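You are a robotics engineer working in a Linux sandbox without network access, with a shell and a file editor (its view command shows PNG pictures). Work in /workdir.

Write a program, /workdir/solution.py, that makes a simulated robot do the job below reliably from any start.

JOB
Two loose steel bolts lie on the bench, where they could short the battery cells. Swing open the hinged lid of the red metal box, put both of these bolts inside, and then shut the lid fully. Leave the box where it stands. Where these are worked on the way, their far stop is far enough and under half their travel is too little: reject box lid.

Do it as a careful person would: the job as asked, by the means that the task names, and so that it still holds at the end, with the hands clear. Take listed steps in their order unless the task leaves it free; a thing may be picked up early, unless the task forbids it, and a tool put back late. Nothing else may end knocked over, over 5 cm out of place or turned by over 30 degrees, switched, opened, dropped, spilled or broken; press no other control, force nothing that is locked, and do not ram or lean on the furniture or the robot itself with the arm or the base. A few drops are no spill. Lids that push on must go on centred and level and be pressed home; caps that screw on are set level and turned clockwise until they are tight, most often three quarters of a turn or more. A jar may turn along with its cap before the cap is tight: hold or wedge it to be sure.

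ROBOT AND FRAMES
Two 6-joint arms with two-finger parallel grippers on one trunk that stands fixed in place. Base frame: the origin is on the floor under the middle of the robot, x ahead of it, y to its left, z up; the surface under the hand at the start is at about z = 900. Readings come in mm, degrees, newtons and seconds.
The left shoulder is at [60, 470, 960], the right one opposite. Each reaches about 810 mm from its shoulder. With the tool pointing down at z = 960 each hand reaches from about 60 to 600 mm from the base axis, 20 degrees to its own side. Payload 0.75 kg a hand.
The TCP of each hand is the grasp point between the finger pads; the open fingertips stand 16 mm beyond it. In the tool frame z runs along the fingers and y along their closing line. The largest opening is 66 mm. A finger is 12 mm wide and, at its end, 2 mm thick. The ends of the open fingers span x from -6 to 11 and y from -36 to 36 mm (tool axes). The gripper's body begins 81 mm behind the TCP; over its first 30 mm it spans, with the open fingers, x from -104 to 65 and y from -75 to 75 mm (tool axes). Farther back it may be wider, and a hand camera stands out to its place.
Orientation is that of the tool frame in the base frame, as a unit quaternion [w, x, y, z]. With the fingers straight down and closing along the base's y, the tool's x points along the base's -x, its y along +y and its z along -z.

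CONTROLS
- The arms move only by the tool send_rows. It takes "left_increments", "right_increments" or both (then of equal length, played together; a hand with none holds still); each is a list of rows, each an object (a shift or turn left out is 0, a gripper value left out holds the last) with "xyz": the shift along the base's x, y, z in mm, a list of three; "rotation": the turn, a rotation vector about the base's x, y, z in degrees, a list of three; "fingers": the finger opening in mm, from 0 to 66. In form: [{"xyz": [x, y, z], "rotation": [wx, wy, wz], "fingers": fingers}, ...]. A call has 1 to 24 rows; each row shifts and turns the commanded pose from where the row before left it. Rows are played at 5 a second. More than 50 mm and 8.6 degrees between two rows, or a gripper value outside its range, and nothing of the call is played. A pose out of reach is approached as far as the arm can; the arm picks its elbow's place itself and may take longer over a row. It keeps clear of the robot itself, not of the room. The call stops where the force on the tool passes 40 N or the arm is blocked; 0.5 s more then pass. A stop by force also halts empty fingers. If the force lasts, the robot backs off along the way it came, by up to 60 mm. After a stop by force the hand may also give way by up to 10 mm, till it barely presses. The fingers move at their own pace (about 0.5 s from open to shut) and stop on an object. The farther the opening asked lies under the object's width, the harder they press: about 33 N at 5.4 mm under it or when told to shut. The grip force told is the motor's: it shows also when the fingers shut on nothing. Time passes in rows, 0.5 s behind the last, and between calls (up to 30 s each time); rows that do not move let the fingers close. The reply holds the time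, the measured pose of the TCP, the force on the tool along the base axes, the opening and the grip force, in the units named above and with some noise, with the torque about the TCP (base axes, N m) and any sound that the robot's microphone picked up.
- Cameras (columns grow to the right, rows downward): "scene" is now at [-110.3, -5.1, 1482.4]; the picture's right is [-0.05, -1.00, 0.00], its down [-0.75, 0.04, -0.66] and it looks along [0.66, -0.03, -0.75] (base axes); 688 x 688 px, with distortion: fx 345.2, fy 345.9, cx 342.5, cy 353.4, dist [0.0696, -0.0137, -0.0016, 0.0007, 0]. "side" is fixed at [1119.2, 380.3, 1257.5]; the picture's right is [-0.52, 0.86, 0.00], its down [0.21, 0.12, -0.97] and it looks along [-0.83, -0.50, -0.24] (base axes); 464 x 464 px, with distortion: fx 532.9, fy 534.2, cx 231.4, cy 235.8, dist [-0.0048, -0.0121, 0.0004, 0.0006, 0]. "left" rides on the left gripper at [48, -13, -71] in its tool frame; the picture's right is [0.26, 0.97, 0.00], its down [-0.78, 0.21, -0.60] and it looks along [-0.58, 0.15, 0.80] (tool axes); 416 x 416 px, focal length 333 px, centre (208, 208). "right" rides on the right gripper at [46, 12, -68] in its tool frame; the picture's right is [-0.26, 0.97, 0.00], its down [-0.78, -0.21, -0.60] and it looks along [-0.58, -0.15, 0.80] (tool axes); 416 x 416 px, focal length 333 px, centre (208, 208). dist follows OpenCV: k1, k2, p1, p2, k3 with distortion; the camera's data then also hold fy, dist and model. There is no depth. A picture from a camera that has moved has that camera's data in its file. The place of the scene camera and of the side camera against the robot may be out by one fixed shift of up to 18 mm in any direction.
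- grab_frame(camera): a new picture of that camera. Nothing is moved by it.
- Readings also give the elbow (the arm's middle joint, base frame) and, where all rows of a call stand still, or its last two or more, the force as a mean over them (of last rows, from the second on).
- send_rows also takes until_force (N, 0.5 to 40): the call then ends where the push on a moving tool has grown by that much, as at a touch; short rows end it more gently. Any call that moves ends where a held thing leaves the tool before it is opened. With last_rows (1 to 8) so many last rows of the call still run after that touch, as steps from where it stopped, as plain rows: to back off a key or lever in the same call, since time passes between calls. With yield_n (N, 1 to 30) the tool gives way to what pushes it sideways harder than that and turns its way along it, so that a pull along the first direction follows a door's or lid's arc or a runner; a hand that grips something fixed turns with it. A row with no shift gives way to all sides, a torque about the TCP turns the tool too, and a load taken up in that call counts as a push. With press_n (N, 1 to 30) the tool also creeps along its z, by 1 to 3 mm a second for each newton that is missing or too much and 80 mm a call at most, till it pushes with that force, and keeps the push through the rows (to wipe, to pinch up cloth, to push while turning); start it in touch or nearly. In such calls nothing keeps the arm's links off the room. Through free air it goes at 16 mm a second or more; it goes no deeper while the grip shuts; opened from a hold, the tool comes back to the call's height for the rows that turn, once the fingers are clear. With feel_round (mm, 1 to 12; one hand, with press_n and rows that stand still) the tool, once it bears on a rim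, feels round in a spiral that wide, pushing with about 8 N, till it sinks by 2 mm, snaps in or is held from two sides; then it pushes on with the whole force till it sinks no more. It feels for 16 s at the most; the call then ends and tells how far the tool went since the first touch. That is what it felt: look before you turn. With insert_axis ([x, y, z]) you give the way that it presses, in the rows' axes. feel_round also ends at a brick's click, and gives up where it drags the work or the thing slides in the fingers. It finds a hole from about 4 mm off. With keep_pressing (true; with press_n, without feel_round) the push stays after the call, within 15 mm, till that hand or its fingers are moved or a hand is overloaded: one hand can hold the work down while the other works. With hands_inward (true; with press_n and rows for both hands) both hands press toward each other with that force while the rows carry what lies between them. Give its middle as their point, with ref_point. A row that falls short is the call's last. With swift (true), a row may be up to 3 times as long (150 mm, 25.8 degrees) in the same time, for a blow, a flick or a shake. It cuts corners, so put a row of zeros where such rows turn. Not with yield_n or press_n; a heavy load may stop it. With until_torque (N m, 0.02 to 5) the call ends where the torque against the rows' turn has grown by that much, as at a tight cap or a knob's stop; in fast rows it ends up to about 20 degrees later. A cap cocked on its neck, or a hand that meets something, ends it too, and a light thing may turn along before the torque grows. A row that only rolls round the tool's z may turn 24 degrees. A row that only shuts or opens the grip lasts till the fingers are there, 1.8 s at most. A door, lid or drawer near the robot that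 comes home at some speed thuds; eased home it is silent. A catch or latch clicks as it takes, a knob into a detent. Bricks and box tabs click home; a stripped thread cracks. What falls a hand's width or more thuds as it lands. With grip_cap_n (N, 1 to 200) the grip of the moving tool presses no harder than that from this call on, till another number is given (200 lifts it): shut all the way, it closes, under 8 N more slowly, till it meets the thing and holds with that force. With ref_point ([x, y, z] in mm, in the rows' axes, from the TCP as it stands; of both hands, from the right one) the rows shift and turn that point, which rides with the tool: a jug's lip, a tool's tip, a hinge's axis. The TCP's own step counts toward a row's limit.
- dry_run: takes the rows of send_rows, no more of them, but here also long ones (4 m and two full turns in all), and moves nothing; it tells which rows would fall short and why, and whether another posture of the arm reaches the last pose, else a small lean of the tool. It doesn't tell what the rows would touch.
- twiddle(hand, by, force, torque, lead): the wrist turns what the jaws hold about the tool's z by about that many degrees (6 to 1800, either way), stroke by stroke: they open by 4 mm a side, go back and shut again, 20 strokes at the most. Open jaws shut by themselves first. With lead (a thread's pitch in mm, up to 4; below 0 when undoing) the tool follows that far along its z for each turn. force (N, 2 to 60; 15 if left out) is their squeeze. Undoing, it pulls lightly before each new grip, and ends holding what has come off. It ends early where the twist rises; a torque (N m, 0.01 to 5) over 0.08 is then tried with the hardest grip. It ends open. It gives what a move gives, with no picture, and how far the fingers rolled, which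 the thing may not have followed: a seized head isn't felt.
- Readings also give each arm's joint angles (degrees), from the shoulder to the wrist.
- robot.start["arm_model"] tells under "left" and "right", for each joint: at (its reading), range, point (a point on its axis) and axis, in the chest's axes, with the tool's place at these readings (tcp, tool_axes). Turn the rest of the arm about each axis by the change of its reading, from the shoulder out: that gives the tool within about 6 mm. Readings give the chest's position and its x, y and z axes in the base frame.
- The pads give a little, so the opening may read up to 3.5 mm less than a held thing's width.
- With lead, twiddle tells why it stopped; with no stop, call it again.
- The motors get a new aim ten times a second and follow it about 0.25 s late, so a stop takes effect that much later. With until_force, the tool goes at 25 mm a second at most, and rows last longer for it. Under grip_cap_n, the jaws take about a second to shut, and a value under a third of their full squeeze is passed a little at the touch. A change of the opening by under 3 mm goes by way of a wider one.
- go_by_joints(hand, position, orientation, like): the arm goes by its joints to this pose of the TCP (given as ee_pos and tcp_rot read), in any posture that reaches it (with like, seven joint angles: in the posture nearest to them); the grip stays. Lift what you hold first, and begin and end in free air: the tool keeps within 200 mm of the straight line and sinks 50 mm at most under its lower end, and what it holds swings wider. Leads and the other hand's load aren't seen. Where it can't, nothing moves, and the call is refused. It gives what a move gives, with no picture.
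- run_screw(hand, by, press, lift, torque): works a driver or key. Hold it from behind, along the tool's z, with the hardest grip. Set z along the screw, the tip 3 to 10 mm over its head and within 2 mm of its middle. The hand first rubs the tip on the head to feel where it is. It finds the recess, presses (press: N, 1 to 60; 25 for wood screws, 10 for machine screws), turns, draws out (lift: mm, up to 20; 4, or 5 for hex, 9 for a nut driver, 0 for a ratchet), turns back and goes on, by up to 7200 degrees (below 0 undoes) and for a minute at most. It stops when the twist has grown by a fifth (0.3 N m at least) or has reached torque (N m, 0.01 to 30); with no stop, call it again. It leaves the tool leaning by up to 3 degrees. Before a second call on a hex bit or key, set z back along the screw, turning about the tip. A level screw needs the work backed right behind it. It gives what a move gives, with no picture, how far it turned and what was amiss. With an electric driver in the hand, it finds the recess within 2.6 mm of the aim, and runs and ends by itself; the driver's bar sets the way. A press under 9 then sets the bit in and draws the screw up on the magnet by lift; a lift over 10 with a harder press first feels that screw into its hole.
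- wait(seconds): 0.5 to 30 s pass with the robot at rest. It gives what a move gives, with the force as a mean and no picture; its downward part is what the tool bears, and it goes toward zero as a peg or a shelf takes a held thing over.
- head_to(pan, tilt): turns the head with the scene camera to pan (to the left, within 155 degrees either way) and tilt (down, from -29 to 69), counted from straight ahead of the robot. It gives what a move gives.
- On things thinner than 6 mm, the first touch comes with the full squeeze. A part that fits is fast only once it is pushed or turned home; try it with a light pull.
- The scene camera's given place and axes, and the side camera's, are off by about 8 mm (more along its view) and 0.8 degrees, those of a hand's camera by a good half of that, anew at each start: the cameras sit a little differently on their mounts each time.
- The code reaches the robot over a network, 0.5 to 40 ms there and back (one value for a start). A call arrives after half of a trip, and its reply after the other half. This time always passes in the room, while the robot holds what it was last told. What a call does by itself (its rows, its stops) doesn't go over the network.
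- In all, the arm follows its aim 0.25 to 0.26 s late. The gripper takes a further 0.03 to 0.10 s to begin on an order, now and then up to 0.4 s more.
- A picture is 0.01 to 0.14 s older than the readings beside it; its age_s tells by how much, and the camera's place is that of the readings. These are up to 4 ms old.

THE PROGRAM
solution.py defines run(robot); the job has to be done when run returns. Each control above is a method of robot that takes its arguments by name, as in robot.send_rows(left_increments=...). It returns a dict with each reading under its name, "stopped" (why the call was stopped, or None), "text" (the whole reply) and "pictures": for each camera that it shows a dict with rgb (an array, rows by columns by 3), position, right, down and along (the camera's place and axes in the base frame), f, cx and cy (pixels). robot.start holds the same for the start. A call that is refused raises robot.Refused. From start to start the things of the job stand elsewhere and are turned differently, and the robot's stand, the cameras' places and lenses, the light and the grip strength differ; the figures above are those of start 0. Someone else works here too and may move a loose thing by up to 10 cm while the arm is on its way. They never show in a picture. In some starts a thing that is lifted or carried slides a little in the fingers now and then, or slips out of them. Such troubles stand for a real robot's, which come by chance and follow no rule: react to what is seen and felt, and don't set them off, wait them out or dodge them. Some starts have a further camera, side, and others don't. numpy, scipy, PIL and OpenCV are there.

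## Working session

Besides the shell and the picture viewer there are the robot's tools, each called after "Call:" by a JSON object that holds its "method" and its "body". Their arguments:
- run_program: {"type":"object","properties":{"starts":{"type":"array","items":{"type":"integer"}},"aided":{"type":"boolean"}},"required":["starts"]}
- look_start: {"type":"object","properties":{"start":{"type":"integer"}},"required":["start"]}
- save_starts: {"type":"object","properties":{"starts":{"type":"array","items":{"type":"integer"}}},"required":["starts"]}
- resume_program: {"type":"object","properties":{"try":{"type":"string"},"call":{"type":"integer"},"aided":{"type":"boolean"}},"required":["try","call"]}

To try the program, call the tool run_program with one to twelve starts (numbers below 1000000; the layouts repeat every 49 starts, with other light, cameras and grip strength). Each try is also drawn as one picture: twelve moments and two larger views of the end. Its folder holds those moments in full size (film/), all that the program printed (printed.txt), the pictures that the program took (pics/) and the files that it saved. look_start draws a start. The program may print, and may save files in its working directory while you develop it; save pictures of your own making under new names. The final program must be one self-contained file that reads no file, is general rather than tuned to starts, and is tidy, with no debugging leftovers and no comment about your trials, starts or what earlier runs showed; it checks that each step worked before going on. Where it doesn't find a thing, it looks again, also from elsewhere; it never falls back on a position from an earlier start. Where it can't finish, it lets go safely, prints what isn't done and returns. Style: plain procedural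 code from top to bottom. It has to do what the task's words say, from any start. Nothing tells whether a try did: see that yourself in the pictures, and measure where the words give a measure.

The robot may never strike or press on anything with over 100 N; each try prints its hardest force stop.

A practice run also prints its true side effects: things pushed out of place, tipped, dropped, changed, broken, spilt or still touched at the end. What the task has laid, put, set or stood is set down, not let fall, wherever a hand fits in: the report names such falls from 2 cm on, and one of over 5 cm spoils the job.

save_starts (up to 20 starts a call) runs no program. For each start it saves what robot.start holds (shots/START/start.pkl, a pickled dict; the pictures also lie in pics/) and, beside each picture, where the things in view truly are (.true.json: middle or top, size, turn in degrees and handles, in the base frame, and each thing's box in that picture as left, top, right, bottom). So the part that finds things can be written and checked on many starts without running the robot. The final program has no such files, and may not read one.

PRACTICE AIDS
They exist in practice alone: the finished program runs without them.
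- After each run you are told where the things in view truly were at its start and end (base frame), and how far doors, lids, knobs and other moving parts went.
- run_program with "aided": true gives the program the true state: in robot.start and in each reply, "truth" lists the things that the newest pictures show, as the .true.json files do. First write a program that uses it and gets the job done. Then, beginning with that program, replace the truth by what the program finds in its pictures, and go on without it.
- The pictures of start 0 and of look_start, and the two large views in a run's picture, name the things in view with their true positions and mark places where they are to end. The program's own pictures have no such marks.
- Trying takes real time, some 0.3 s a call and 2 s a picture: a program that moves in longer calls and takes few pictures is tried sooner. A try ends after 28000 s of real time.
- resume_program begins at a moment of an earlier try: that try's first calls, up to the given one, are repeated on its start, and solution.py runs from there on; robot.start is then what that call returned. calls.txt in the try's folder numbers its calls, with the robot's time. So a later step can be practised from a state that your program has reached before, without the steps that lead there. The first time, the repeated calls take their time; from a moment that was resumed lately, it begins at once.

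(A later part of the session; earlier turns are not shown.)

```bash
cd /workdir; cat > ls_truth.py <<'E'
import json,glob,pickle,numpy as np,os
for i in sorted(int(x) for x in os.listdir('shots')):
    T={}
    for f in glob.glob(f'shots/{i}/pics/*.true.json'):
        for t in json.load(open(f))['things']:
            T[(t['name'],tuple(t['centre']))]=t
    s=pickle.load(open(f'shots/{i}/start.pkl','rb'))
    print(i,list(s['pictures']),s['left_ee_pos'],s['right_ee_pos'],s['chest position'],s['head pan, tilt'],s['pictures']['scene']['position'],s['pictures']['scene']['f'],s['pictures']['scene']['rgb'].shape, s['pictures']['left']['f'])
    for k,t in sorted(T.items()):
        if k[0]=='reject box lid': print('    lid',t['centre'],t['handles'],t['axis'],t['pivot'],t['shut_open'])
        elif k[0] in('bolt','reject box'): print('   ',k[0],t['centre'],t['size'],t['yaw'],t['tilt'])
    print('    other',[k[0] for k in T if k[0] not in('bolt','reject box','reject box lid')])
E
python3 ls_truth.py
```

```text
0 ['scene', 'right', 'left', 'side'] [256.2, 136.3, 1149.5] [266.0, -642.8, 1140.6] [0.3, 0.0, 959.9] [-3.0, 48.8] [-110.3   -5.1 1482.4] 345.2 (688, 688, 3) 333.4
    bolt [428.0, 53.0, 909.0] [58.0, 20.0, 17.0] -141.0 0
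    bolt [546.0, 220.0, 909.0] [58.0, 20.0, 17.0] -56.0 0
    reject box [588.0, -43.0, 930.0] [150.0, 100.0, 60.0] 41.0 0
    lid [590.0, -45.0, 965.0] [[608.0, -66.0, 991.0]] [-0.75, -0.66, 0.0] [553.0, -3.0, 962.0] [0.0, 105.0]
    other ['bench scale tare button', 'bench scale', 'start button']
1 ['scene', 'right', 'left', 'side'] [261.8, 125.8, 1149.2] [257.2, -133.9, 1149.0] [-0.1, -0.0, 959.8] [-0.3, 53.4] [-1.1630e+02 -4.0000e-01  1.4748e+03] 314.4 (688, 688, 3) 333.4
    bolt [337.0, 117.0, 909.0] [58.0, 20.0, 17.0] -52.0 0
    bolt [467.0, 238.0, 909.0] [58.0, 20.0, 17.0] -63.0 0
    reject box [353.0, -72.0, 930.0] [150.0, 100.0, 60.0] 119.0 0
    lid [355.0, -71.0, 965.0] [[379.0, -58.0, 991.0]] [0.48, -0.88, 0.0] [306.0, -98.0, 962.0] [0.0, 105.0]
    other ['cleaning sponge']
2 ['scene', 'right', 'left', 'side'] [299.5, 190.0, 1149.6] [271.0, -103.3, 1149.1] [-0.1, 0.1, 960.1] [5.6, 55.2] [-119.2    8.6 1472. ] 277.7 (688, 688, 3) 333.4
    bolt [324.0, 226.0, 909.0] [58.0, 20.0, 17.0] -112.0 0
    bolt [584.0, 233.0, 909.0] [58.0, 20.0, 17.0] 116.0 0
    reject box [375.0, -46.0, 930.0] [150.0, 100.0, 60.0] -43.0 0
    lid [373.0, -48.0, 965.0] [[355.0, -68.0, 991.0]] [-0.73, 0.68, 0.0] [411.0, -7.0, 962.0] [0.0, 105.0]
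    other ['cleaning sponge']
3 ['scene', 'right', 'left', 'side'] [254.9, 139.1, 1149.3] [300.3, -470.3, 1158.2] [0.0, -0.0, 959.9] [-7.7, 47.7] [-109.7  -13.2 1484.2] 255.8 (688, 688, 3) 333.4
    bolt [277.0, 180.0, 909.0] [58.0, 20.0, 17.0] -170.0 0
    bolt [499.0, 159.0, 909.0] [58.0, 20.0, 17.0] -43.0 0
    reject box [527.0, 40.0, 930.0] [150.0, 100.0, 60.0] -157.0 0
    lid [526.0, 43.0, 965.0] [[515.0, 68.0, 991.0]] [0.92, 0.39, 0.0] [548.0, -9.0, 962.0] [0.0, 105.0]
    other ['bench scale tare button', 'start button', 'mode dial', 'bench scale', 'cleaning sponge', 'analyser power switch']
4 ['scene', 'right', 'left', 'side'] [272.0, 101.9, 1149.2] [264.2, -119.4, 1149.8] [-0.1, -0.0, 959.9] [-1.6, 47.5] [-108.6   -2.7 1484.5] 318.0 (688, 688, 3) 333.4
    bolt [380.0, 198.0, 909.0] [58.0, 20.0, 17.0] -5.0 0
    bolt [545.0, 87.0, 909.0] [58.0, 20.0, 17.0] -126.0 0
    reject box [357.0, -116.0, 930.0] [150.0, 100.0, 60.0] 115.0 0
    lid [360.0, -115.0, 965.0] [[384.0, -104.0, 991.0]] [0.42, -0.91, 0.0] [309.0, -138.0, 962.0] [0.0, 105.0]
    other ['cleaning sponge']
5 ['scene', 'right', 'left', 'side'] [268.3, 110.8, 1149.1] [267.6, -641.1, 1139.8] [0.0, 0.2, 959.9] [10.7, 46.2] [-108.7   18.7 1486.8] 335.9 (688, 688, 3) 333.4
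    bolt [388.0, 163.0, 909.0] [58.0, 20.0, 17.0] 134.0 0
    bolt [487.0, 175.0, 909.0] [58.0, 20.0, 17.0] -32.0 0
    reject box [549.0, -54.0, 930.0] [150.0, 100.0, 60.0] -34.0 0
    lid [547.0, -56.0, 965.0] [[532.0, -79.0, 991.0]] [-0.83, 0.56, 0.0] [579.0, -10.0, 962.0] [0.0, 105.0]
    other ['bench scale tare button', 'bench scale', 'start button']
6 ['scene', 'right', 'left', 'side'] [273.2, 98.0, 1148.4] [253.2, -656.4, 1141.4] [0.1, 0.1, 960.0] [-1.4, 32.8] [ -94.    -2.7 1511.8] 338.9 (688, 688, 3) 333.4
    bolt [496.0, 94.0, 909.0] [58.0, 20.0, 17.0] 1.0 0
    bolt [546.0, 233.0, 909.0] [58.0, 20.0, 17.0] -139.0 0
    reject box [572.0, -105.0, 930.0] [150.0, 100.0, 60.0] 73.0 0
    lid [575.0, -106.0, 965.0] [[601.0, -114.0, 991.0]] [-0.3, -0.95, 0.0] [521.0, -89.0, 962.0] [0.0, 105.0]
    other ['bench scale tare button', 'bench scale']
7 ['scene', 'right', 'left', 'side'] [279.7, 78.6, 1149.0] [308.1, -174.8, 1148.9] [-0.0, -0.0, 960.1] [5.3, 48.7] [-110.4    9.  1482.6] 289.2 (688, 688, 3) 333.4
    bolt [430.0, 239.0, 909.0] [58.0, 20.0, 17.0] 65.0 0
    bolt [573.0, 17.0, 909.0] [58.0, 20.0, 17.0] -22.0 0
    reject box [607.0, -113.0, 930.0] [150.0, 100.0, 60.0] 153.0 0
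    lid [608.0, -110.0, 965.0] [[620.0, -86.0, 991.0]] [0.89, -0.45, 0.0] [583.0, -160.0, 962.0] [0.0, 105.0]
    other ['cleaning sponge']
8 ['scene', 'right', 'left', 'side'] [307.6, 283.9, 1150.2] [300.5, -470.3, 1158.1] [-0.0, -0.1, 960.0] [18.7, 43.5] [-109.3   33.  1491.6] 303.4 (688, 688, 3) 333.4
    bolt [364.0, 225.0, 909.0] [58.0, 20.0, 17.0] -22.0 0
    bolt [614.0, 146.0, 909.0] [58.0, 20.0, 17.0] 53.0 0
    reject box [405.0, 121.0, 930.0] [150.0, 100.0, 60.0] 169.0 0
    lid [406.0, 124.0, 965.0] [[411.0, 150.0, 991.0]] [0.98, -0.19, 0.0] [395.0, 69.0, 962.0] [0.0, 105.0]
    other ['bench scale tare button', 'start button', 'mode dial', 'bench scale', 'cleaning sponge', 'upper bench drawer', 'analyser power switch']
9 ['scene', 'right', 'left', 'side'] [307.8, 176.8, 1149.2] [300.5, -470.3, 1158.1] [0.2, -0.1, 960.0] [5.2, 47.3] [-108.8    8.9 1484.8] 264.5 (688, 688, 3) 333.4
    bolt [428.0, 3.0, 909.0] [58.0, 20.0, 17.0] -42.0 0
    bolt [561.0, 248.0, 909.0] [58.0, 20.0, 17.0] -102.0 0
    reject box [646.0, 51.0, 930.0] [150.0, 100.0, 60.0] 131.0 0
    lid [648.0, 53.0, 965.0] [[669.0, 70.0, 991.0]] [0.65, -0.76, 0.0] [606.0, 17.0, 962.0] [0.0, 105.0]
    other ['bench scale tare button', 'start button']
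10 ['scene', 'right', 'left', 'side'] [268.2, 110.6, 1149.5] [253.1, -657.9, 1141.4] [0.0, 0.0, 960.0] [-2.9, 43.5] [-104.    -5.3 1491.6] 312.2 (688, 688, 3) 333.4
    bolt [491.0, 214.0, 909.0] [58.0, 20.0, 17.0] 64.0 0
    bolt [636.0, 263.0, 909.0] [58.0, 20.0, 17.0] -46.0 0
    reject box [577.0, -158.0, 930.0] [150.0, 100.0, 60.0] -7.0 0
    lid [577.0, -161.0, 965.0] [[573.0, -188.0, 991.0]] [-0.99, 0.12, 0.0] [583.0, -105.0, 962.0] [0.0, 105.0]
    other ['bench scale tare button']
11 ['scene', 'right', 'left', 'side'] [268.7, 109.8, 1149.1] [258.2, -652.0, 1142.4] [-0.2, -0.0, 959.9] [-0.2, 36.8] [-9.7200e+01 -4.0000e-01  1.5042e+03] 257.2 (688, 688, 3) 333.4
    bolt [356.0, 142.0, 909.0] [58.0, 20.0, 17.0] 54.0 0
    bolt [444.0, 143.0, 909.0] [58.0, 20.0, 17.0] 0.0 0
    reject box [554.0, -55.0, 930.0] [150.0, 100.0, 60.0] -126.0 0
    lid [552.0, -53.0, 965.0] [[530.0, -37.0, 991.0]] [0.59, 0.8, 0.0] [597.0, -87.0, 962.0] [0.0, 105.0]
    other ['bench scale tare button']
12 ['scene', 'right', 'left', 'side'] [311.6, 169.3, 1149.3] [284.7, -63.0, 1147.4] [-0.0, 0.1, 959.8] [10.8, 42.5] [-104.6   19.5 1493.4] 338.0 (688, 688, 3) 333.4
    bolt [338.0, 305.0, 909.0] [58.0, 20.0, 17.0] -14.0 0
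    bolt [647.0, 211.0, 909.0] [58.0, 20.0, 17.0] -13.0 0
    reject box [485.0, -19.0, 930.0] [150.0, 100.0, 60.0] -37.0 0
    lid [483.0, -21.0, 965.0] [[467.0, -43.0, 991.0]] [-0.8, 0.6, 0.0] [517.0, 23.0, 962.0] [0.0, 105.0]
    other ['cleaning sponge']
13 ['scene', 'right', 'left', 'side'] [289.1, 204.5, 1149.5] [300.2, -470.0, 1158.4] [-0.2, 0.1, 960.1] [4.0, 49.0] [-110.6    6.7 1481.9] 247.9 (688, 688, 3) 333.4
    bolt [312.0, 302.0, 909.0] [58.0, 20.0, 17.0] 151.0 0
    bolt [433.0, 287.0, 909.0] [58.0, 20.0, 17.0] -118.0 0
    reject box [548.0, 47.0, 930.0] [150.0, 100.0, 60.0] 157.0 0
    lid [549.0, 50.0, 965.0] [[560.0, 75.0, 991.0]] [0.92, -0.4, 0.0] [527.0, -2.0, 962.0] [0.0, 105.0]
    other ['bench scale tare button', 'bench scale', 'start button']
14 ['scene', 'right', 'left', 'side'] [281.4, 71.9, 1148.6] [307.6, -175.7, 1149.3] [0.1, -0.1, 960.1] [-8.9, 43.7] [-105.3  -16.  1491.3] 287.2 (688, 688, 3) 333.4
    bolt [353.0, 102.0, 909.0] [58.0, 20.0, 17.0] 61.0 0
    bolt [563.0, 220.0, 909.0] [58.0, 20.0, 17.0] 40.0 0
    reject box [458.0, -135.0, 930.0] [150.0, 100.0, 60.0] -4.0 0
    lid [458.0, -138.0, 965.0] [[456.0, -165.0, 991.0]] [-1.0, 0.08, 0.0] [462.0, -82.0, 962.0] [0.0, 105.0]
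    other ['cleaning sponge']
15 ['scene', 'right', 'left', 'side'] [286.4, 208.6, 1149.6] [300.1, -470.3, 1158.5] [0.1, -0.1, 960.1] [8.1, 49.0] [-111.4   13.5 1481.9] 266.3 (688, 688, 3) 333.4
    bolt [409.0, 138.0, 909.0] [58.0, 20.0, 17.0] -163.0 0
    bolt [671.0, 271.0, 909.0] [58.0, 20.0, 17.0] -106.0 0
    reject box [550.0, 84.0, 930.0] [150.0, 100.0, 60.0] -79.0 0
    lid [547.0, 83.0, 965.0] [[521.0, 78.0, 991.0]] [-0.19, 0.98, 0.0] [602.0, 94.0, 962.0] [0.0, 105.0]
    other ['bench scale tare button']
16 ['scene', 'right', 'left', 'side'] [311.8, 168.3, 1149.7] [271.7, -101.4, 1149.1] [-0.1, -0.2, 960.1] [-10.3, 44.6] [-106.7  -18.3 1489.6] 265.1 (688, 688, 3) 333.4
    bolt [375.0, 56.0, 909.0] [58.0, 20.0, 17.0] -166.0 0
    bolt [597.0, 97.0, 909.0] [58.0, 20.0, 17.0] -23.0 0
    reject box [574.0, -30.0, 930.0] [150.0, 100.0, 60.0] 70.0 0
    lid [577.0, -31.0, 965.0] [[602.0, -40.0, 991.0]] [-0.33, -0.94, 0.0] [524.0, -12.0, 962.0] [0.0, 105.0]
    other []
17 ['scene', 'right', 'left', 'side'] [278.3, 82.7, 1148.5] [299.9, -188.5, 1149.3] [-0.2, -0.0, 959.9] [-12.9, 32.9] [ -96.8  -25.3 1511.6] 332.8 (688, 688, 3) 333.4
    bolt [456.0, 7.0, 909.0] [58.0, 20.0, 17.0] 70.0 0
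    bolt [662.0, 118.0, 909.0] [58.0, 20.0, 17.0] 141.0 0
    reject box [651.0, -138.0, 930.0] [150.0, 100.0, 60.0] -143.0 0
    lid [649.0, -136.0, 965.0] [[633.0, -114.0, 991.0]] [0.8, 0.6, 0.0] [683.0, -181.0, 962.0] [0.0, 105.0]
    other []
18 ['scene', 'right', 'left', 'side'] [300.0, 470.6, 1158.0] [300.8, -187.7, 1149.0] [-0.0, -0.1, 960.1] [0.6, 46.8] [-1.0770e+02  1.1000e+00  1.4858e+03] 271.7 (688, 688, 3) 333.4
    bolt [435.0, -20.0, 909.0] [58.0, 20.0, 17.0] 171.0 0
    bolt [443.0, 95.0, 909.0] [58.0, 20.0, 17.0] -108.0 0
    reject box [576.0, -174.0, 930.0] [150.0, 100.0, 60.0] -131.0 0
    lid [574.0, -172.0, 965.0] [[553.0, -154.0, 991.0]] [0.66, 0.75, 0.0] [616.0, -209.0, 962.0] [0.0, 105.0]
    other ['cleaning sponge', 'air valve']
19 ['scene', 'right', 'left', 'side'] [275.5, 92.9, 1148.7] [260.2, -127.8, 1148.6] [0.0, 0.0, 960.0] [-7.1, 39.5] [-100.5  -13.2 1499. ] 278.0 (688, 688, 3) 333.4
    bolt [372.0, 185.0, 909.0] [58.0, 20.0, 17.0] -163.0 0
    bolt [451.0, 180.0, 909.0] [58.0, 20.0, 17.0] -52.0 0
    reject box [337.0, -112.0, 930.0] [150.0, 100.0, 60.0] 166.0 0
    lid [338.0, -109.0, 965.0] [[344.0, -83.0, 991.0]] [0.97, -0.25, 0.0] [324.0, -163.0, 962.0] [0.0, 105.0]
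    other ['cleaning sponge']
20 ['scene', 'right', 'left', 'side'] [300.7, 470.6, 1158.2] [239.8, -670.5, 1141.6] [0.1, -0.1, 960.1] [7.8, 36.6] [ -97.9   15.  1504.5] 323.7 (688, 688, 3) 333.4
    bolt [372.0, 86.0, 909.0] [58.0, 20.0, 17.0] -165.0 0
    bolt [580.0, 146.0, 909.0] [58.0, 20.0, 17.0] -163.0 0
    reject box [561.0, -115.0, 930.0] [150.0, 100.0, 60.0] -163.0 0
    lid [560.0, -112.0, 965.0] [[552.0, -86.0, 991.0]] [0.95, 0.3, 0.0] [577.0, -166.0, 962.0] [0.0, 105.0]
    other ['bench scale tare button']
21 ['scene', 'right', 'left', 'side'] [276.8, 87.9, 1148.5] [308.0, -175.8, 1149.6] [0.0, 0.1, 959.9] [-1.1, 36.2] [ -96.7   -2.  1505.3] 337.2 (688, 688, 3) 333.4
    bolt [491.0, 158.0, 909.0] [58.0, 20.0, 17.0] -123.0 0
    bolt [520.0, 68.0, 909.0] [58.0, 20.0, 17.0] 134.0 0
    reject box [488.0, -129.0, 930.0] [150.0, 100.0, 60.0] -97.0 0
    lid [485.0, -129.0, 965.0] [[458.0, -126.0, 991.0]] [0.12, 0.99, 0.0] [541.0, -135.0, 962.0] [0.0, 105.0]
    other ['cleaning sponge']
22 ['scene', 'right', 'left', 'side'] [277.0, 85.8, 1148.9] [250.8, -659.2, 1145.0] [0.0, 0.1, 959.8] [1.6, 49.7] [-111.3    2.8 1480.9] 318.7 (688, 688, 3) 333.4
    bolt [374.0, 174.0, 909.0] [58.0, 20.0, 17.0] 21.0 0
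    bolt [477.0, 83.0, 909.0] [58.0, 20.0, 17.0] -179.0 0
    reject box [527.0, -103.0, 930.0] [150.0, 100.0, 60.0] -45.0 0
    lid [525.0, -105.0, 965.0] [[506.0, -124.0, 991.0]] [-0.71, 0.7, 0.0] [564.0, -66.0, 962.0] [0.0, 105.0]
    other ['bench scale tare button']
23 ['scene', 'right', 'left', 'side'] [268.9, 109.2, 1148.8] [247.1, -663.0, 1142.0] [0.1, -0.1, 959.9] [9.7, 54.4] [-119.    15.1 1473.2] 252.6 (688, 688, 3) 333.4
    bolt [414.0, 25.0, 909.0] [58.0, 20.0, 17.0] 86.0 0
    bolt [640.0, 210.0, 909.0] [58.0, 20.0, 17.0] -42.0 0
    reject box [486.0, -117.0, 930.0] [150.0, 100.0, 60.0] 16.0 0
    lid [487.0, -120.0, 965.0] [[494.0, -146.0, 991.0]] [-0.96, -0.28, 0.0] [471.0, -66.0, 962.0] [0.0, 105.0]
    other ['bench scale tare button']
24 ['scene', 'right', 'left', 'side'] [265.8, 116.8, 1149.1] [279.3, -78.4, 1148.7] [0.1, 0.1, 960.1] [15.3, 29.6] [ -95.7   30.4 1518.3] 246.2 (688, 688, 3) 333.4
    bolt [544.0, 114.0, 909.0] [58.0, 20.0, 17.0] 36.0 0
    bolt [552.0, 214.0, 909.0] [58.0, 20.0, 17.0] 98.0 0
    reject box [535.0, -1.0, 930.0] [150.0, 100.0, 60.0] -154.0 0
    lid [534.0, 1.0, 965.0] [[522.0, 26.0, 991.0]] [0.9, 0.44, 0.0] [558.0, -49.0, 962.0] [0.0, 105.0]
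    other ['cleaning sponge']
25 ['scene', 'right', 'left', 'side'] [308.2, 175.9, 1148.6] [282.1, -69.8, 1148.8] [0.2, 0.0, 960.0] [6.1, 36.0] [ -97.1   11.8 1505.5] 268.2 (688, 688, 3) 333.4
    bolt [401.0, 193.0, 909.0] [58.0, 20.0, 17.0] -84.0 0
    bolt [534.0, 194.0, 909.0] [58.0, 20.0, 17.0] -144.0 0
    reject box [401.0, -40.0, 930.0] [150.0, 100.0, 60.0] 76.0 0
    lid [404.0, -41.0, 965.0] [[430.0, -47.0, 991.0]] [-0.25, -0.97, 0.0] [350.0, -27.0, 962.0] [0.0, 105.0]
    other ['cleaning sponge']
26 ['scene', 'right', 'left', 'side'] [261.1, 126.9, 1149.1] [271.2, -102.9, 1149.0] [-0.1, -0.1, 960.0] [-2.6, 43.3] [-103.8   -4.6 1491.9] 265.6 (688, 688, 3) 333.4
    bolt [410.0, 177.0, 909.0] [58.0, 20.0, 17.0] -8.0 0
    bolt [431.0, 46.0, 909.0] [58.0, 20.0, 17.0] 25.0 0
    reject box [562.0, 14.0, 930.0] [150.0, 100.0, 60.0] -163.0 0
    lid [561.0, 17.0, 965.0] [[553.0, 42.0, 991.0]] [0.95, 0.3, 0.0] [578.0, -37.0, 962.0] [0.0, 105.0]
    other ['cleaning sponge']
27 ['scene', 'right', 'left', 'side'] [278.9, 82.0, 1148.2] [298.4, -190.6, 1149.5] [-0.0, 0.2, 960.0] [-6.3, 48.5] [-110.3  -10.6 1482.9] 271.4 (688, 688, 3) 333.4
    bolt [445.0, 117.0, 909.0] [58.0, 20.0, 17.0] 86.0 0
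    bolt [556.0, 82.0, 909.0] [58.0, 20.0, 17.0] 73.0 0
    reject box [535.0, -152.0, 930.0] [150.0, 100.0, 60.0] 6.0 0
    lid [535.0, -155.0, 965.0] [[538.0, -182.0, 991.0]] [-0.99, -0.11, 0.0] [529.0, -99.0, 962.0] [0.0, 105.0]
    other ['cleaning sponge']
28 ['scene', 'right', 'left', 'side'] [270.1, 107.5, 1148.7] [311.1, -170.0, 1149.5] [-0.2, -0.2, 960.0] [-5.0, 52.2] [-115.    -8.1 1476.7] 302.8 (688, 688, 3) 333.4
    bolt [332.0, 114.0, 909.0] [58.0, 20.0, 17.0] -2.0 0
    bolt [571.0, 95.0, 909.0] [58.0, 20.0, 17.0] 88.0 0
    reject box [530.0, -46.0, 930.0] [150.0, 100.0, 60.0] -125.0 0
    lid [528.0, -44.0, 965.0] [[506.0, -29.0, 991.0]] [0.58, 0.82, 0.0] [573.0, -77.0, 962.0] [0.0, 105.0]
    other ['cleaning sponge']
29 ['scene', 'right', 'left', 'side'] [275.6, 92.7, 1148.7] [259.1, -130.4, 1149.1] [-0.0, -0.0, 960.0] [4.2, 54.1] [-117.6    6.5 1473.6] 323.3 (688, 688, 3) 333.4
    bolt [346.0, 118.0, 909.0] [58.0, 20.0, 17.0] -168.0 0
    bolt [513.0, 78.0, 909.0] [58.0, 20.0, 17.0] 117.0 0
    reject box [482.0, -106.0, 930.0] [150.0, 100.0, 60.0] 133.0 0
    lid [484.0, -104.0, 965.0] [[504.0, -85.0, 991.0]] [0.69, -0.73, 0.0] [443.0, -142.0, 962.0] [0.0, 105.0]
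    other ['cleaning sponge']
30 ['scene', 'right', 'left', 'side'] [300.1, 470.3, 1157.8] [291.0, -202.2, 1150.0] [0.1, -0.1, 959.8] [-12.6, 48.3] [-111.9  -21.3 1483.2] 278.2 (688, 688, 3) 333.4
    bolt [420.0, -107.0, 909.0] [58.0, 20.0, 17.0] 34.0 0
    bolt [471.0, 43.0, 909.0] [58.0, 20.0, 17.0] -36.0 0
    reject box [601.0, -172.0, 930.0] [150.0, 100.0, 60.0] -61.0 0
    lid [599.0, -174.0, 965.0] [[575.0, -187.0, 991.0]] [-0.49, 0.87, 0.0] [647.0, -146.0, 962.0] [0.0, 105.0]
    other ['air valve', 'cleaning sponge']
31 ['scene', 'right', 'left', 'side'] [261.3, 127.0, 1149.2] [311.3, -170.2, 1149.8] [0.0, 0.1, 960.0] [-7.1, 37.0] [ -98.2  -13.5 1503.6] 257.7 (688, 688, 3) 333.4
    bolt [483.0, 242.0, 909.0] [58.0, 20.0, 17.0] 54.0 0
    bolt [490.0, 81.0, 909.0] [58.0, 20.0, 17.0] -18.0 0
    reject box [545.0, -95.0, 930.0] [150.0, 100.0, 60.0] -109.0 0
    lid [542.0, -94.0, 965.0] [[517.0, -86.0, 991.0]] [0.32, 0.95, 0.0] [595.0, -112.0, 962.0] [0.0, 105.0]
    other ['cleaning sponge']
32 ['scene', 'right', 'left', 'side'] [259.3, 130.1, 1149.8] [262.7, -647.4, 1141.4] [-0.0, 0.1, 960.1] [6.4, 43.1] [-104.1   11.6 1492.4] 270.0 (688, 688, 3) 333.4
    bolt [447.0, 211.0, 909.0] [58.0, 20.0, 17.0] -115.0 0
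    bolt [509.0, 171.0, 909.0] [58.0, 20.0, 17.0] 81.0 0
    reject box [541.0, -54.0, 930.0] [150.0, 100.0, 60.0] -159.0 0
    lid [540.0, -51.0, 965.0] [[530.0, -26.0, 991.0]] [0.93, 0.36, 0.0] [560.0, -103.0, 962.0] [0.0, 105.0]
    other ['bench scale tare button', 'bench scale']
33 ['scene', 'right', 'left', 'side'] [300.1, 470.4, 1157.8] [259.6, -130.8, 1149.8] [0.0, 0.0, 960.0] [-1.4, 45.9] [-106.5   -2.4 1487.4] 256.9 (688, 688, 3) 333.4
    bolt [357.0, 196.0, 909.0] [58.0, 20.0, 17.0] -102.0 0
    bolt [425.0, -4.0, 909.0] [58.0, 20.0, 17.0] 155.0 0
    reject box [454.0, -131.0, 930.0] [150.0, 100.0, 60.0] 53.0 0
    lid [456.0, -133.0, 965.0] [[478.0, -149.0, 991.0]] [-0.61, -0.79, 0.0] [412.0, -99.0, 962.0] [0.0, 105.0]
    other ['air valve', 'cleaning sponge', 'upper bench drawer']
34 ['scene', 'right', 'left', 'side'] [262.6, 124.3, 1148.9] [258.8, -131.1, 1172.1] [-0.1, 0.0, 960.0] [-11.5, 43.3] [-105.7  -20.7 1491.9] 273.9 (688, 688, 3) 333.4
    bolt [487.0, 131.0, 909.0] [58.0, 20.0, 17.0] -109.0 0
    bolt [566.0, 106.0, 909.0] [58.0, 20.0, 17.0] 102.0 0
    reject box [581.0, -93.0, 930.0] [150.0, 100.0, 60.0] -35.0 0
    lid [579.0, -95.0, 965.0] [[564.0, -118.0, 991.0]] [-0.82, 0.57, 0.0] [611.0, -49.0, 962.0] [0.0, 105.0]
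    other []
35 ['scene', 'right', 'left', 'side'] [265.3, 118.6, 1148.9] [285.2, -63.7, 1148.4] [-0.1, 0.1, 960.0] [11.3, 37.7] [-100.1   21.4 1502.3] 265.0 (688, 688, 3) 333.4
    bolt [297.0, 162.0, 909.0] [58.0, 20.0, 17.0] 145.0 0
    bolt [603.0, 198.0, 909.0] [58.0, 20.0, 17.0] 136.0 0
    reject box [518.0, -15.0, 930.0] [150.0, 100.0, 60.0] 85.0 0
    lid [521.0, -15.0, 965.0] [[548.0, -18.0, 991.0]] [-0.09, -1.0, 0.0] [465.0, -10.0, 962.0] [0.0, 105.0]
    other ['cleaning sponge']
36 ['scene', 'right', 'left', 'side'] [256.0, 137.6, 1149.7] [277.5, -85.8, 1148.9] [0.1, -0.0, 960.0] [0.9, 48.8] [-110.1    1.5 1482.4] 329.7 (688, 688, 3) 333.4
    bolt [303.0, 142.0, 909.0] [58.0, 20.0, 17.0] 104.0 0
    bolt [644.0, 233.0, 909.0] [58.0, 20.0, 17.0] 87.0 0
    reject box [412.0, -77.0, 930.0] [150.0, 100.0, 60.0] -25.0 0
    lid [411.0, -80.0, 965.0] [[399.0, -104.0, 991.0]] [-0.9, 0.43, 0.0] [435.0, -29.0, 962.0] [0.0, 105.0]
    other ['cleaning sponge']
37 ['scene', 'right', 'left', 'side'] [300.4, 470.1, 1158.1] [258.2, -132.4, 1149.4] [-0.2, 0.1, 960.0] [-6.4, 52.6] [-115.8  -10.2 1476.1] 305.5 (688, 688, 3) 333.4
    bolt [517.0, 78.0, 909.0] [58.0, 20.0, 17.0] -93.0 0
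    bolt [596.0, 2.0, 909.0] [58.0, 20.0, 17.0] 165.0 0
    reject box [452.0, -145.0, 930.0] [150.0, 100.0, 60.0] -36.0 0
    lid [450.0, -147.0, 965.0] [[434.0, -169.0, 991.0]] [-0.81, 0.58, 0.0] [483.0, -102.0, 962.0] [0.0, 105.0]
    other []
38 ['scene', 'right', 'left', 'side'] [256.5, 136.0, 1149.0] [287.3, -58.7, 1147.3] [-0.2, 0.1, 959.9] [2.1, 33.5] [ -94.5    4.1 1510.5] 328.0 (688, 688, 3) 333.4
    bolt [399.0, 231.0, 909.0] [58.0, 20.0, 17.0] -29.0 0
    bolt [654.0, 221.0, 909.0] [58.0, 20.0, 17.0] -135.0 0
    reject box [575.0, 43.0, 930.0] [150.0, 100.0, 60.0] 175.0 0
    lid [575.0, 46.0, 965.0] [[578.0, 73.0, 991.0]] [1.0, -0.09, 0.0] [570.0, -10.0, 962.0] [0.0, 105.0]
    other ['cleaning sponge']
39 ['scene', 'right', 'left', 'side'] [259.3, 129.9, 1149.5] [257.6, -653.1, 1144.3] [0.1, 0.2, 959.9] [5.7, 36.8] [ -97.7   11.  1504.1] 344.5 (688, 688, 3) 333.4
    bolt [491.0, 213.0, 909.0] [58.0, 20.0, 17.0] 114.0 0
    bolt [536.0, 77.0, 909.0] [58.0, 20.0, 17.0] -99.0 0
    reject box [588.0, -89.0, 930.0] [150.0, 100.0, 60.0] -19.0 0
    lid [587.0, -92.0, 965.0] [[578.0, -117.0, 991.0]] [-0.94, 0.33, 0.0] [606.0, -39.0, 962.0] [0.0, 105.0]
    other ['bench scale tare button', 'bench scale']
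40 ['scene', 'right', 'left', 'side'] [272.9, 98.8, 1148.6] [260.4, -127.6, 1149.5] [0.2, -0.1, 960.0] [4.6, 47.6] [-109.     7.8 1484.4] 272.8 (688, 688, 3) 333.4
    bolt [432.0, 261.0, 909.0] [58.0, 20.0, 17.0] 156.0 0
    bolt [519.0, 220.0, 909.0] [58.0, 20.0, 17.0] 36.0 0
    reject box [415.0, -133.0, 930.0] [150.0, 100.0, 60.0] -16.0 0
    lid [414.0, -136.0, 965.0] [[407.0, -162.0, 991.0]] [-0.96, 0.27, 0.0] [429.0, -82.0, 962.0] [0.0, 105.0]
    other ['cleaning sponge']
41 ['scene', 'right', 'left', 'side'] [255.0, 138.8, 1176.7] [274.8, -92.6, 1149.0] [-0.1, 0.1, 959.8] [-3.2, 46.8] [-107.8   -5.5 1485.8] 342.8 (688, 688, 3) 333.4
    bolt [377.0, 46.0, 909.0] [58.0, 20.0, 17.0] 118.0 0
    bolt [542.0, 228.0, 909.0] [58.0, 20.0, 17.0] 159.0 0
    reject box [613.0, -22.0, 930.0] [150.0, 100.0, 60.0] 11.0 0
    lid [614.0, -25.0, 965.0] [[619.0, -52.0, 991.0]] [-0.98, -0.19, 0.0] [603.0, 30.0, 962.0] [0.0, 105.0]
    other ['cleaning sponge']
42 ['scene', 'right', 'left', 'side'] [262.1, 124.8, 1149.0] [281.3, -72.2, 1148.7] [0.1, -0.1, 960.2] [-0.1, 35.3] [-9.5900e+01 -2.0000e-01  1.5068e+03] 252.6 (688, 688, 3) 333.4
    bolt [425.0, 242.0, 909.0] [58.0, 20.0, 17.0] -154.0 0
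    bolt [501.0, 156.0, 909.0] [58.0, 20.0, 17.0] 5.0 0
    reject box [495.0, 4.0, 930.0] [150.0, 100.0, 60.0] -165.0 0
    lid [494.0, 7.0, 965.0] [[487.0, 33.0, 991.0]] [0.97, 0.26, 0.0] [509.0, -47.0, 962.0] [0.0, 105.0]
    other ['cleaning sponge']
43 ['scene', 'right', 'left', 'side'] [315.2, 275.3, 1149.9] [300.2, -470.0, 1158.5] [0.2, 0.0, 960.0] [13.7, 48.9] [-113.    23.  1482.2] 267.9 (688, 688, 3) 333.4
    bolt [322.0, 207.0, 909.0] [58.0, 20.0, 17.0] -3.0 0
    bolt [393.0, 111.0, 909.0] [58.0, 20.0, 17.0] 90.0 0
    reject box [553.0, 89.0, 930.0] [150.0, 100.0, 60.0] -71.0 0
    lid [550.0, 88.0, 965.0] [[525.0, 79.0, 991.0]] [-0.33, 0.94, 0.0] [603.0, 107.0, 962.0] [0.0, 105.0]
    other ['start button', 'bench scale tare button', 'mode dial', 'cleaning sponge', 'upper bench drawer', 'bench scale']
44 ['scene', 'right', 'left', 'side'] [256.3, 136.2, 1149.6] [267.3, -640.9, 1140.8] [-0.2, -0.0, 960.0] [4.7, 49.4] [-111.2    7.8 1481.3] 249.3 (688, 688, 3) 333.4
    bolt [303.0, 188.0, 909.0] [58.0, 20.0, 17.0] -83.0 0
    bolt [509.0, 143.0, 909.0] [58.0, 20.0, 17.0] -101.0 0
    reject box [576.0, -54.0, 930.0] [150.0, 100.0, 60.0] -43.0 0
    lid [574.0, -56.0, 965.0] [[556.0, -76.0, 991.0]] [-0.74, 0.68, 0.0] [612.0, -15.0, 962.0] [0.0, 105.0]
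    other ['bench scale tare button', 'bench scale']
45 ['scene', 'right', 'left', 'side'] [258.9, 131.5, 1149.6] [269.8, -639.0, 1141.3] [-0.0, -0.0, 960.2] [6.3, 34.8] [ -96.1   12.3 1507.9] 318.5 (688, 688, 3) 333.4
    bolt [464.0, 51.0, 909.0] [58.0, 20.0, 17.0] -57.0 0
    bolt [557.0, 299.0, 909.0] [58.0, 20.0, 17.0] -178.0 0
    reject box [592.0, -18.0, 930.0] [150.0, 100.0, 60.0] 124.0 0
    lid [594.0, -16.0, 965.0] [[617.0, -1.0, 991.0]] [0.55, -0.83, 0.0] [548.0, -47.0, 962.0] [0.0, 105.0]
    other ['bench scale tare button']
46 ['scene', 'right', 'left', 'side'] [273.7, 225.6, 1149.6] [300.4, -469.7, 1158.1] [-0.1, -0.1, 960.1] [3.3, 45.0] [-105.6    5.7 1489. ] 309.1 (688, 688, 3) 333.4
    bolt [518.0, 267.0, 909.0] [58.0, 20.0, 17.0] 174.0 0
    bolt [637.0, 237.0, 909.0] [58.0, 20.0, 17.0] 88.0 0
    reject box [537.0, 23.0, 930.0] [150.0, 100.0, 60.0] 37.0 0
    lid [539.0, 21.0, 965.0] [[555.0, -1.0, 991.0]] [-0.79, -0.61, 0.0] [505.0, 65.0, 962.0] [0.0, 105.0]
    other ['bench scale tare button', 'start button', 'mode dial', 'bench scale', 'cleaning sponge']
47 ['scene', 'right', 'left', 'side'] [307.0, 177.6, 1148.7] [279.7, -76.9, 1148.9] [0.1, 0.1, 959.9] [15.6, 33.0] [ -98.2   30.4 1511.5] 310.9 (688, 688, 3) 333.4
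    bolt [431.0, 275.0, 909.0] [58.0, 20.0, 17.0] -126.0 0
    bolt [640.0, 159.0, 909.0] [58.0, 20.0, 17.0] 87.0 0
    reject box [522.0, 9.0, 930.0] [150.0, 100.0, 60.0] -26.0 0
    lid [521.0, 6.0, 965.0] [[509.0, -18.0, 991.0]] [-0.89, 0.45, 0.0] [546.0, 56.0, 962.0] [0.0, 105.0]
    other ['cleaning sponge']
48 ['scene', 'right', 'left', 'side'] [311.2, 170.5, 1149.4] [261.3, -126.4, 1148.7] [0.1, -0.0, 960.1] [-8.1, 43.7] [-105.   -14.5 1491.3] 304.4 (688, 688, 3) 333.4
    bolt [417.0, 161.0, 909.0] [58.0, 20.0, 17.0] 152.0 0
    bolt [614.0, 94.0, 909.0] [58.0, 20.0, 17.0] 106.0 0
    reject box [457.0, -43.0, 930.0] [150.0, 100.0, 60.0] 130.0 0
    lid [459.0, -41.0, 965.0] [[480.0, -24.0, 991.0]] [0.65, -0.76, 0.0] [417.0, -78.0, 962.0] [0.0, 105.0]
    other ['cleaning sponge']
```

```bash
cd /workdir; mkdir -p my; cat > mont.py <<'E'
import sys,cv2,numpy as np
def mont(ims,cols,size=None):
    if size: ims=[cv2.resize(i,size,interpolation=cv2.INTER_CUBIC if i.shape[0]<size[1] else cv2.INTER_AREA) for i in ims]
    while len(ims)%cols: ims.append(np.zeros_like(ims[0]))
    return np.vstack([np.hstack(ims[i:i+cols]) for i in range(0,len(ims),cols)])
if __name__=='__main__':
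    out,cols,s=sys.argv[1],int(sys.argv[2]),int(sys.argv[3])
    ims=[]
    for f in sys.argv[4:]:
        im=cv2.resize(cv2.imread(f),(s,s),interpolation=cv2.INTER_CUBIC)
        cv2.putText(im,f[-28:],(3,12),0,0.4,(0,255,255),1); ims.append(im)
    cv2.imwrite(out,mont(ims,cols))
E
python3 - <<'E'
import cv2,json,numpy as np,pickle
from mont import mont
ims=[]
for i in range(0,24):
    for cam in ['side']:
        im=cv2.imread(f'shots/{i}/pics/000_{cam}.png')
        T=[t for t in json.load(open(f'shots/{i}/pics/000_{cam}.true.json'))['things'] if t['name']=='reject box lid']
        if not T: continue
        b=T[0]['box']; c=((b[0]+b[2])/2,(b[1]+b[3])/2+15)
        ims.append(cv2.getRectSubPix(im,(160,160),c))
cv2.imwrite('my/a.png',mont(ims[:20],5,(320,320)))
E
python3 mont.py my/b.png 3 560 shots/{1,2,3,8,9,17}/pics/000_scene.png
```

```text
(no output)
```

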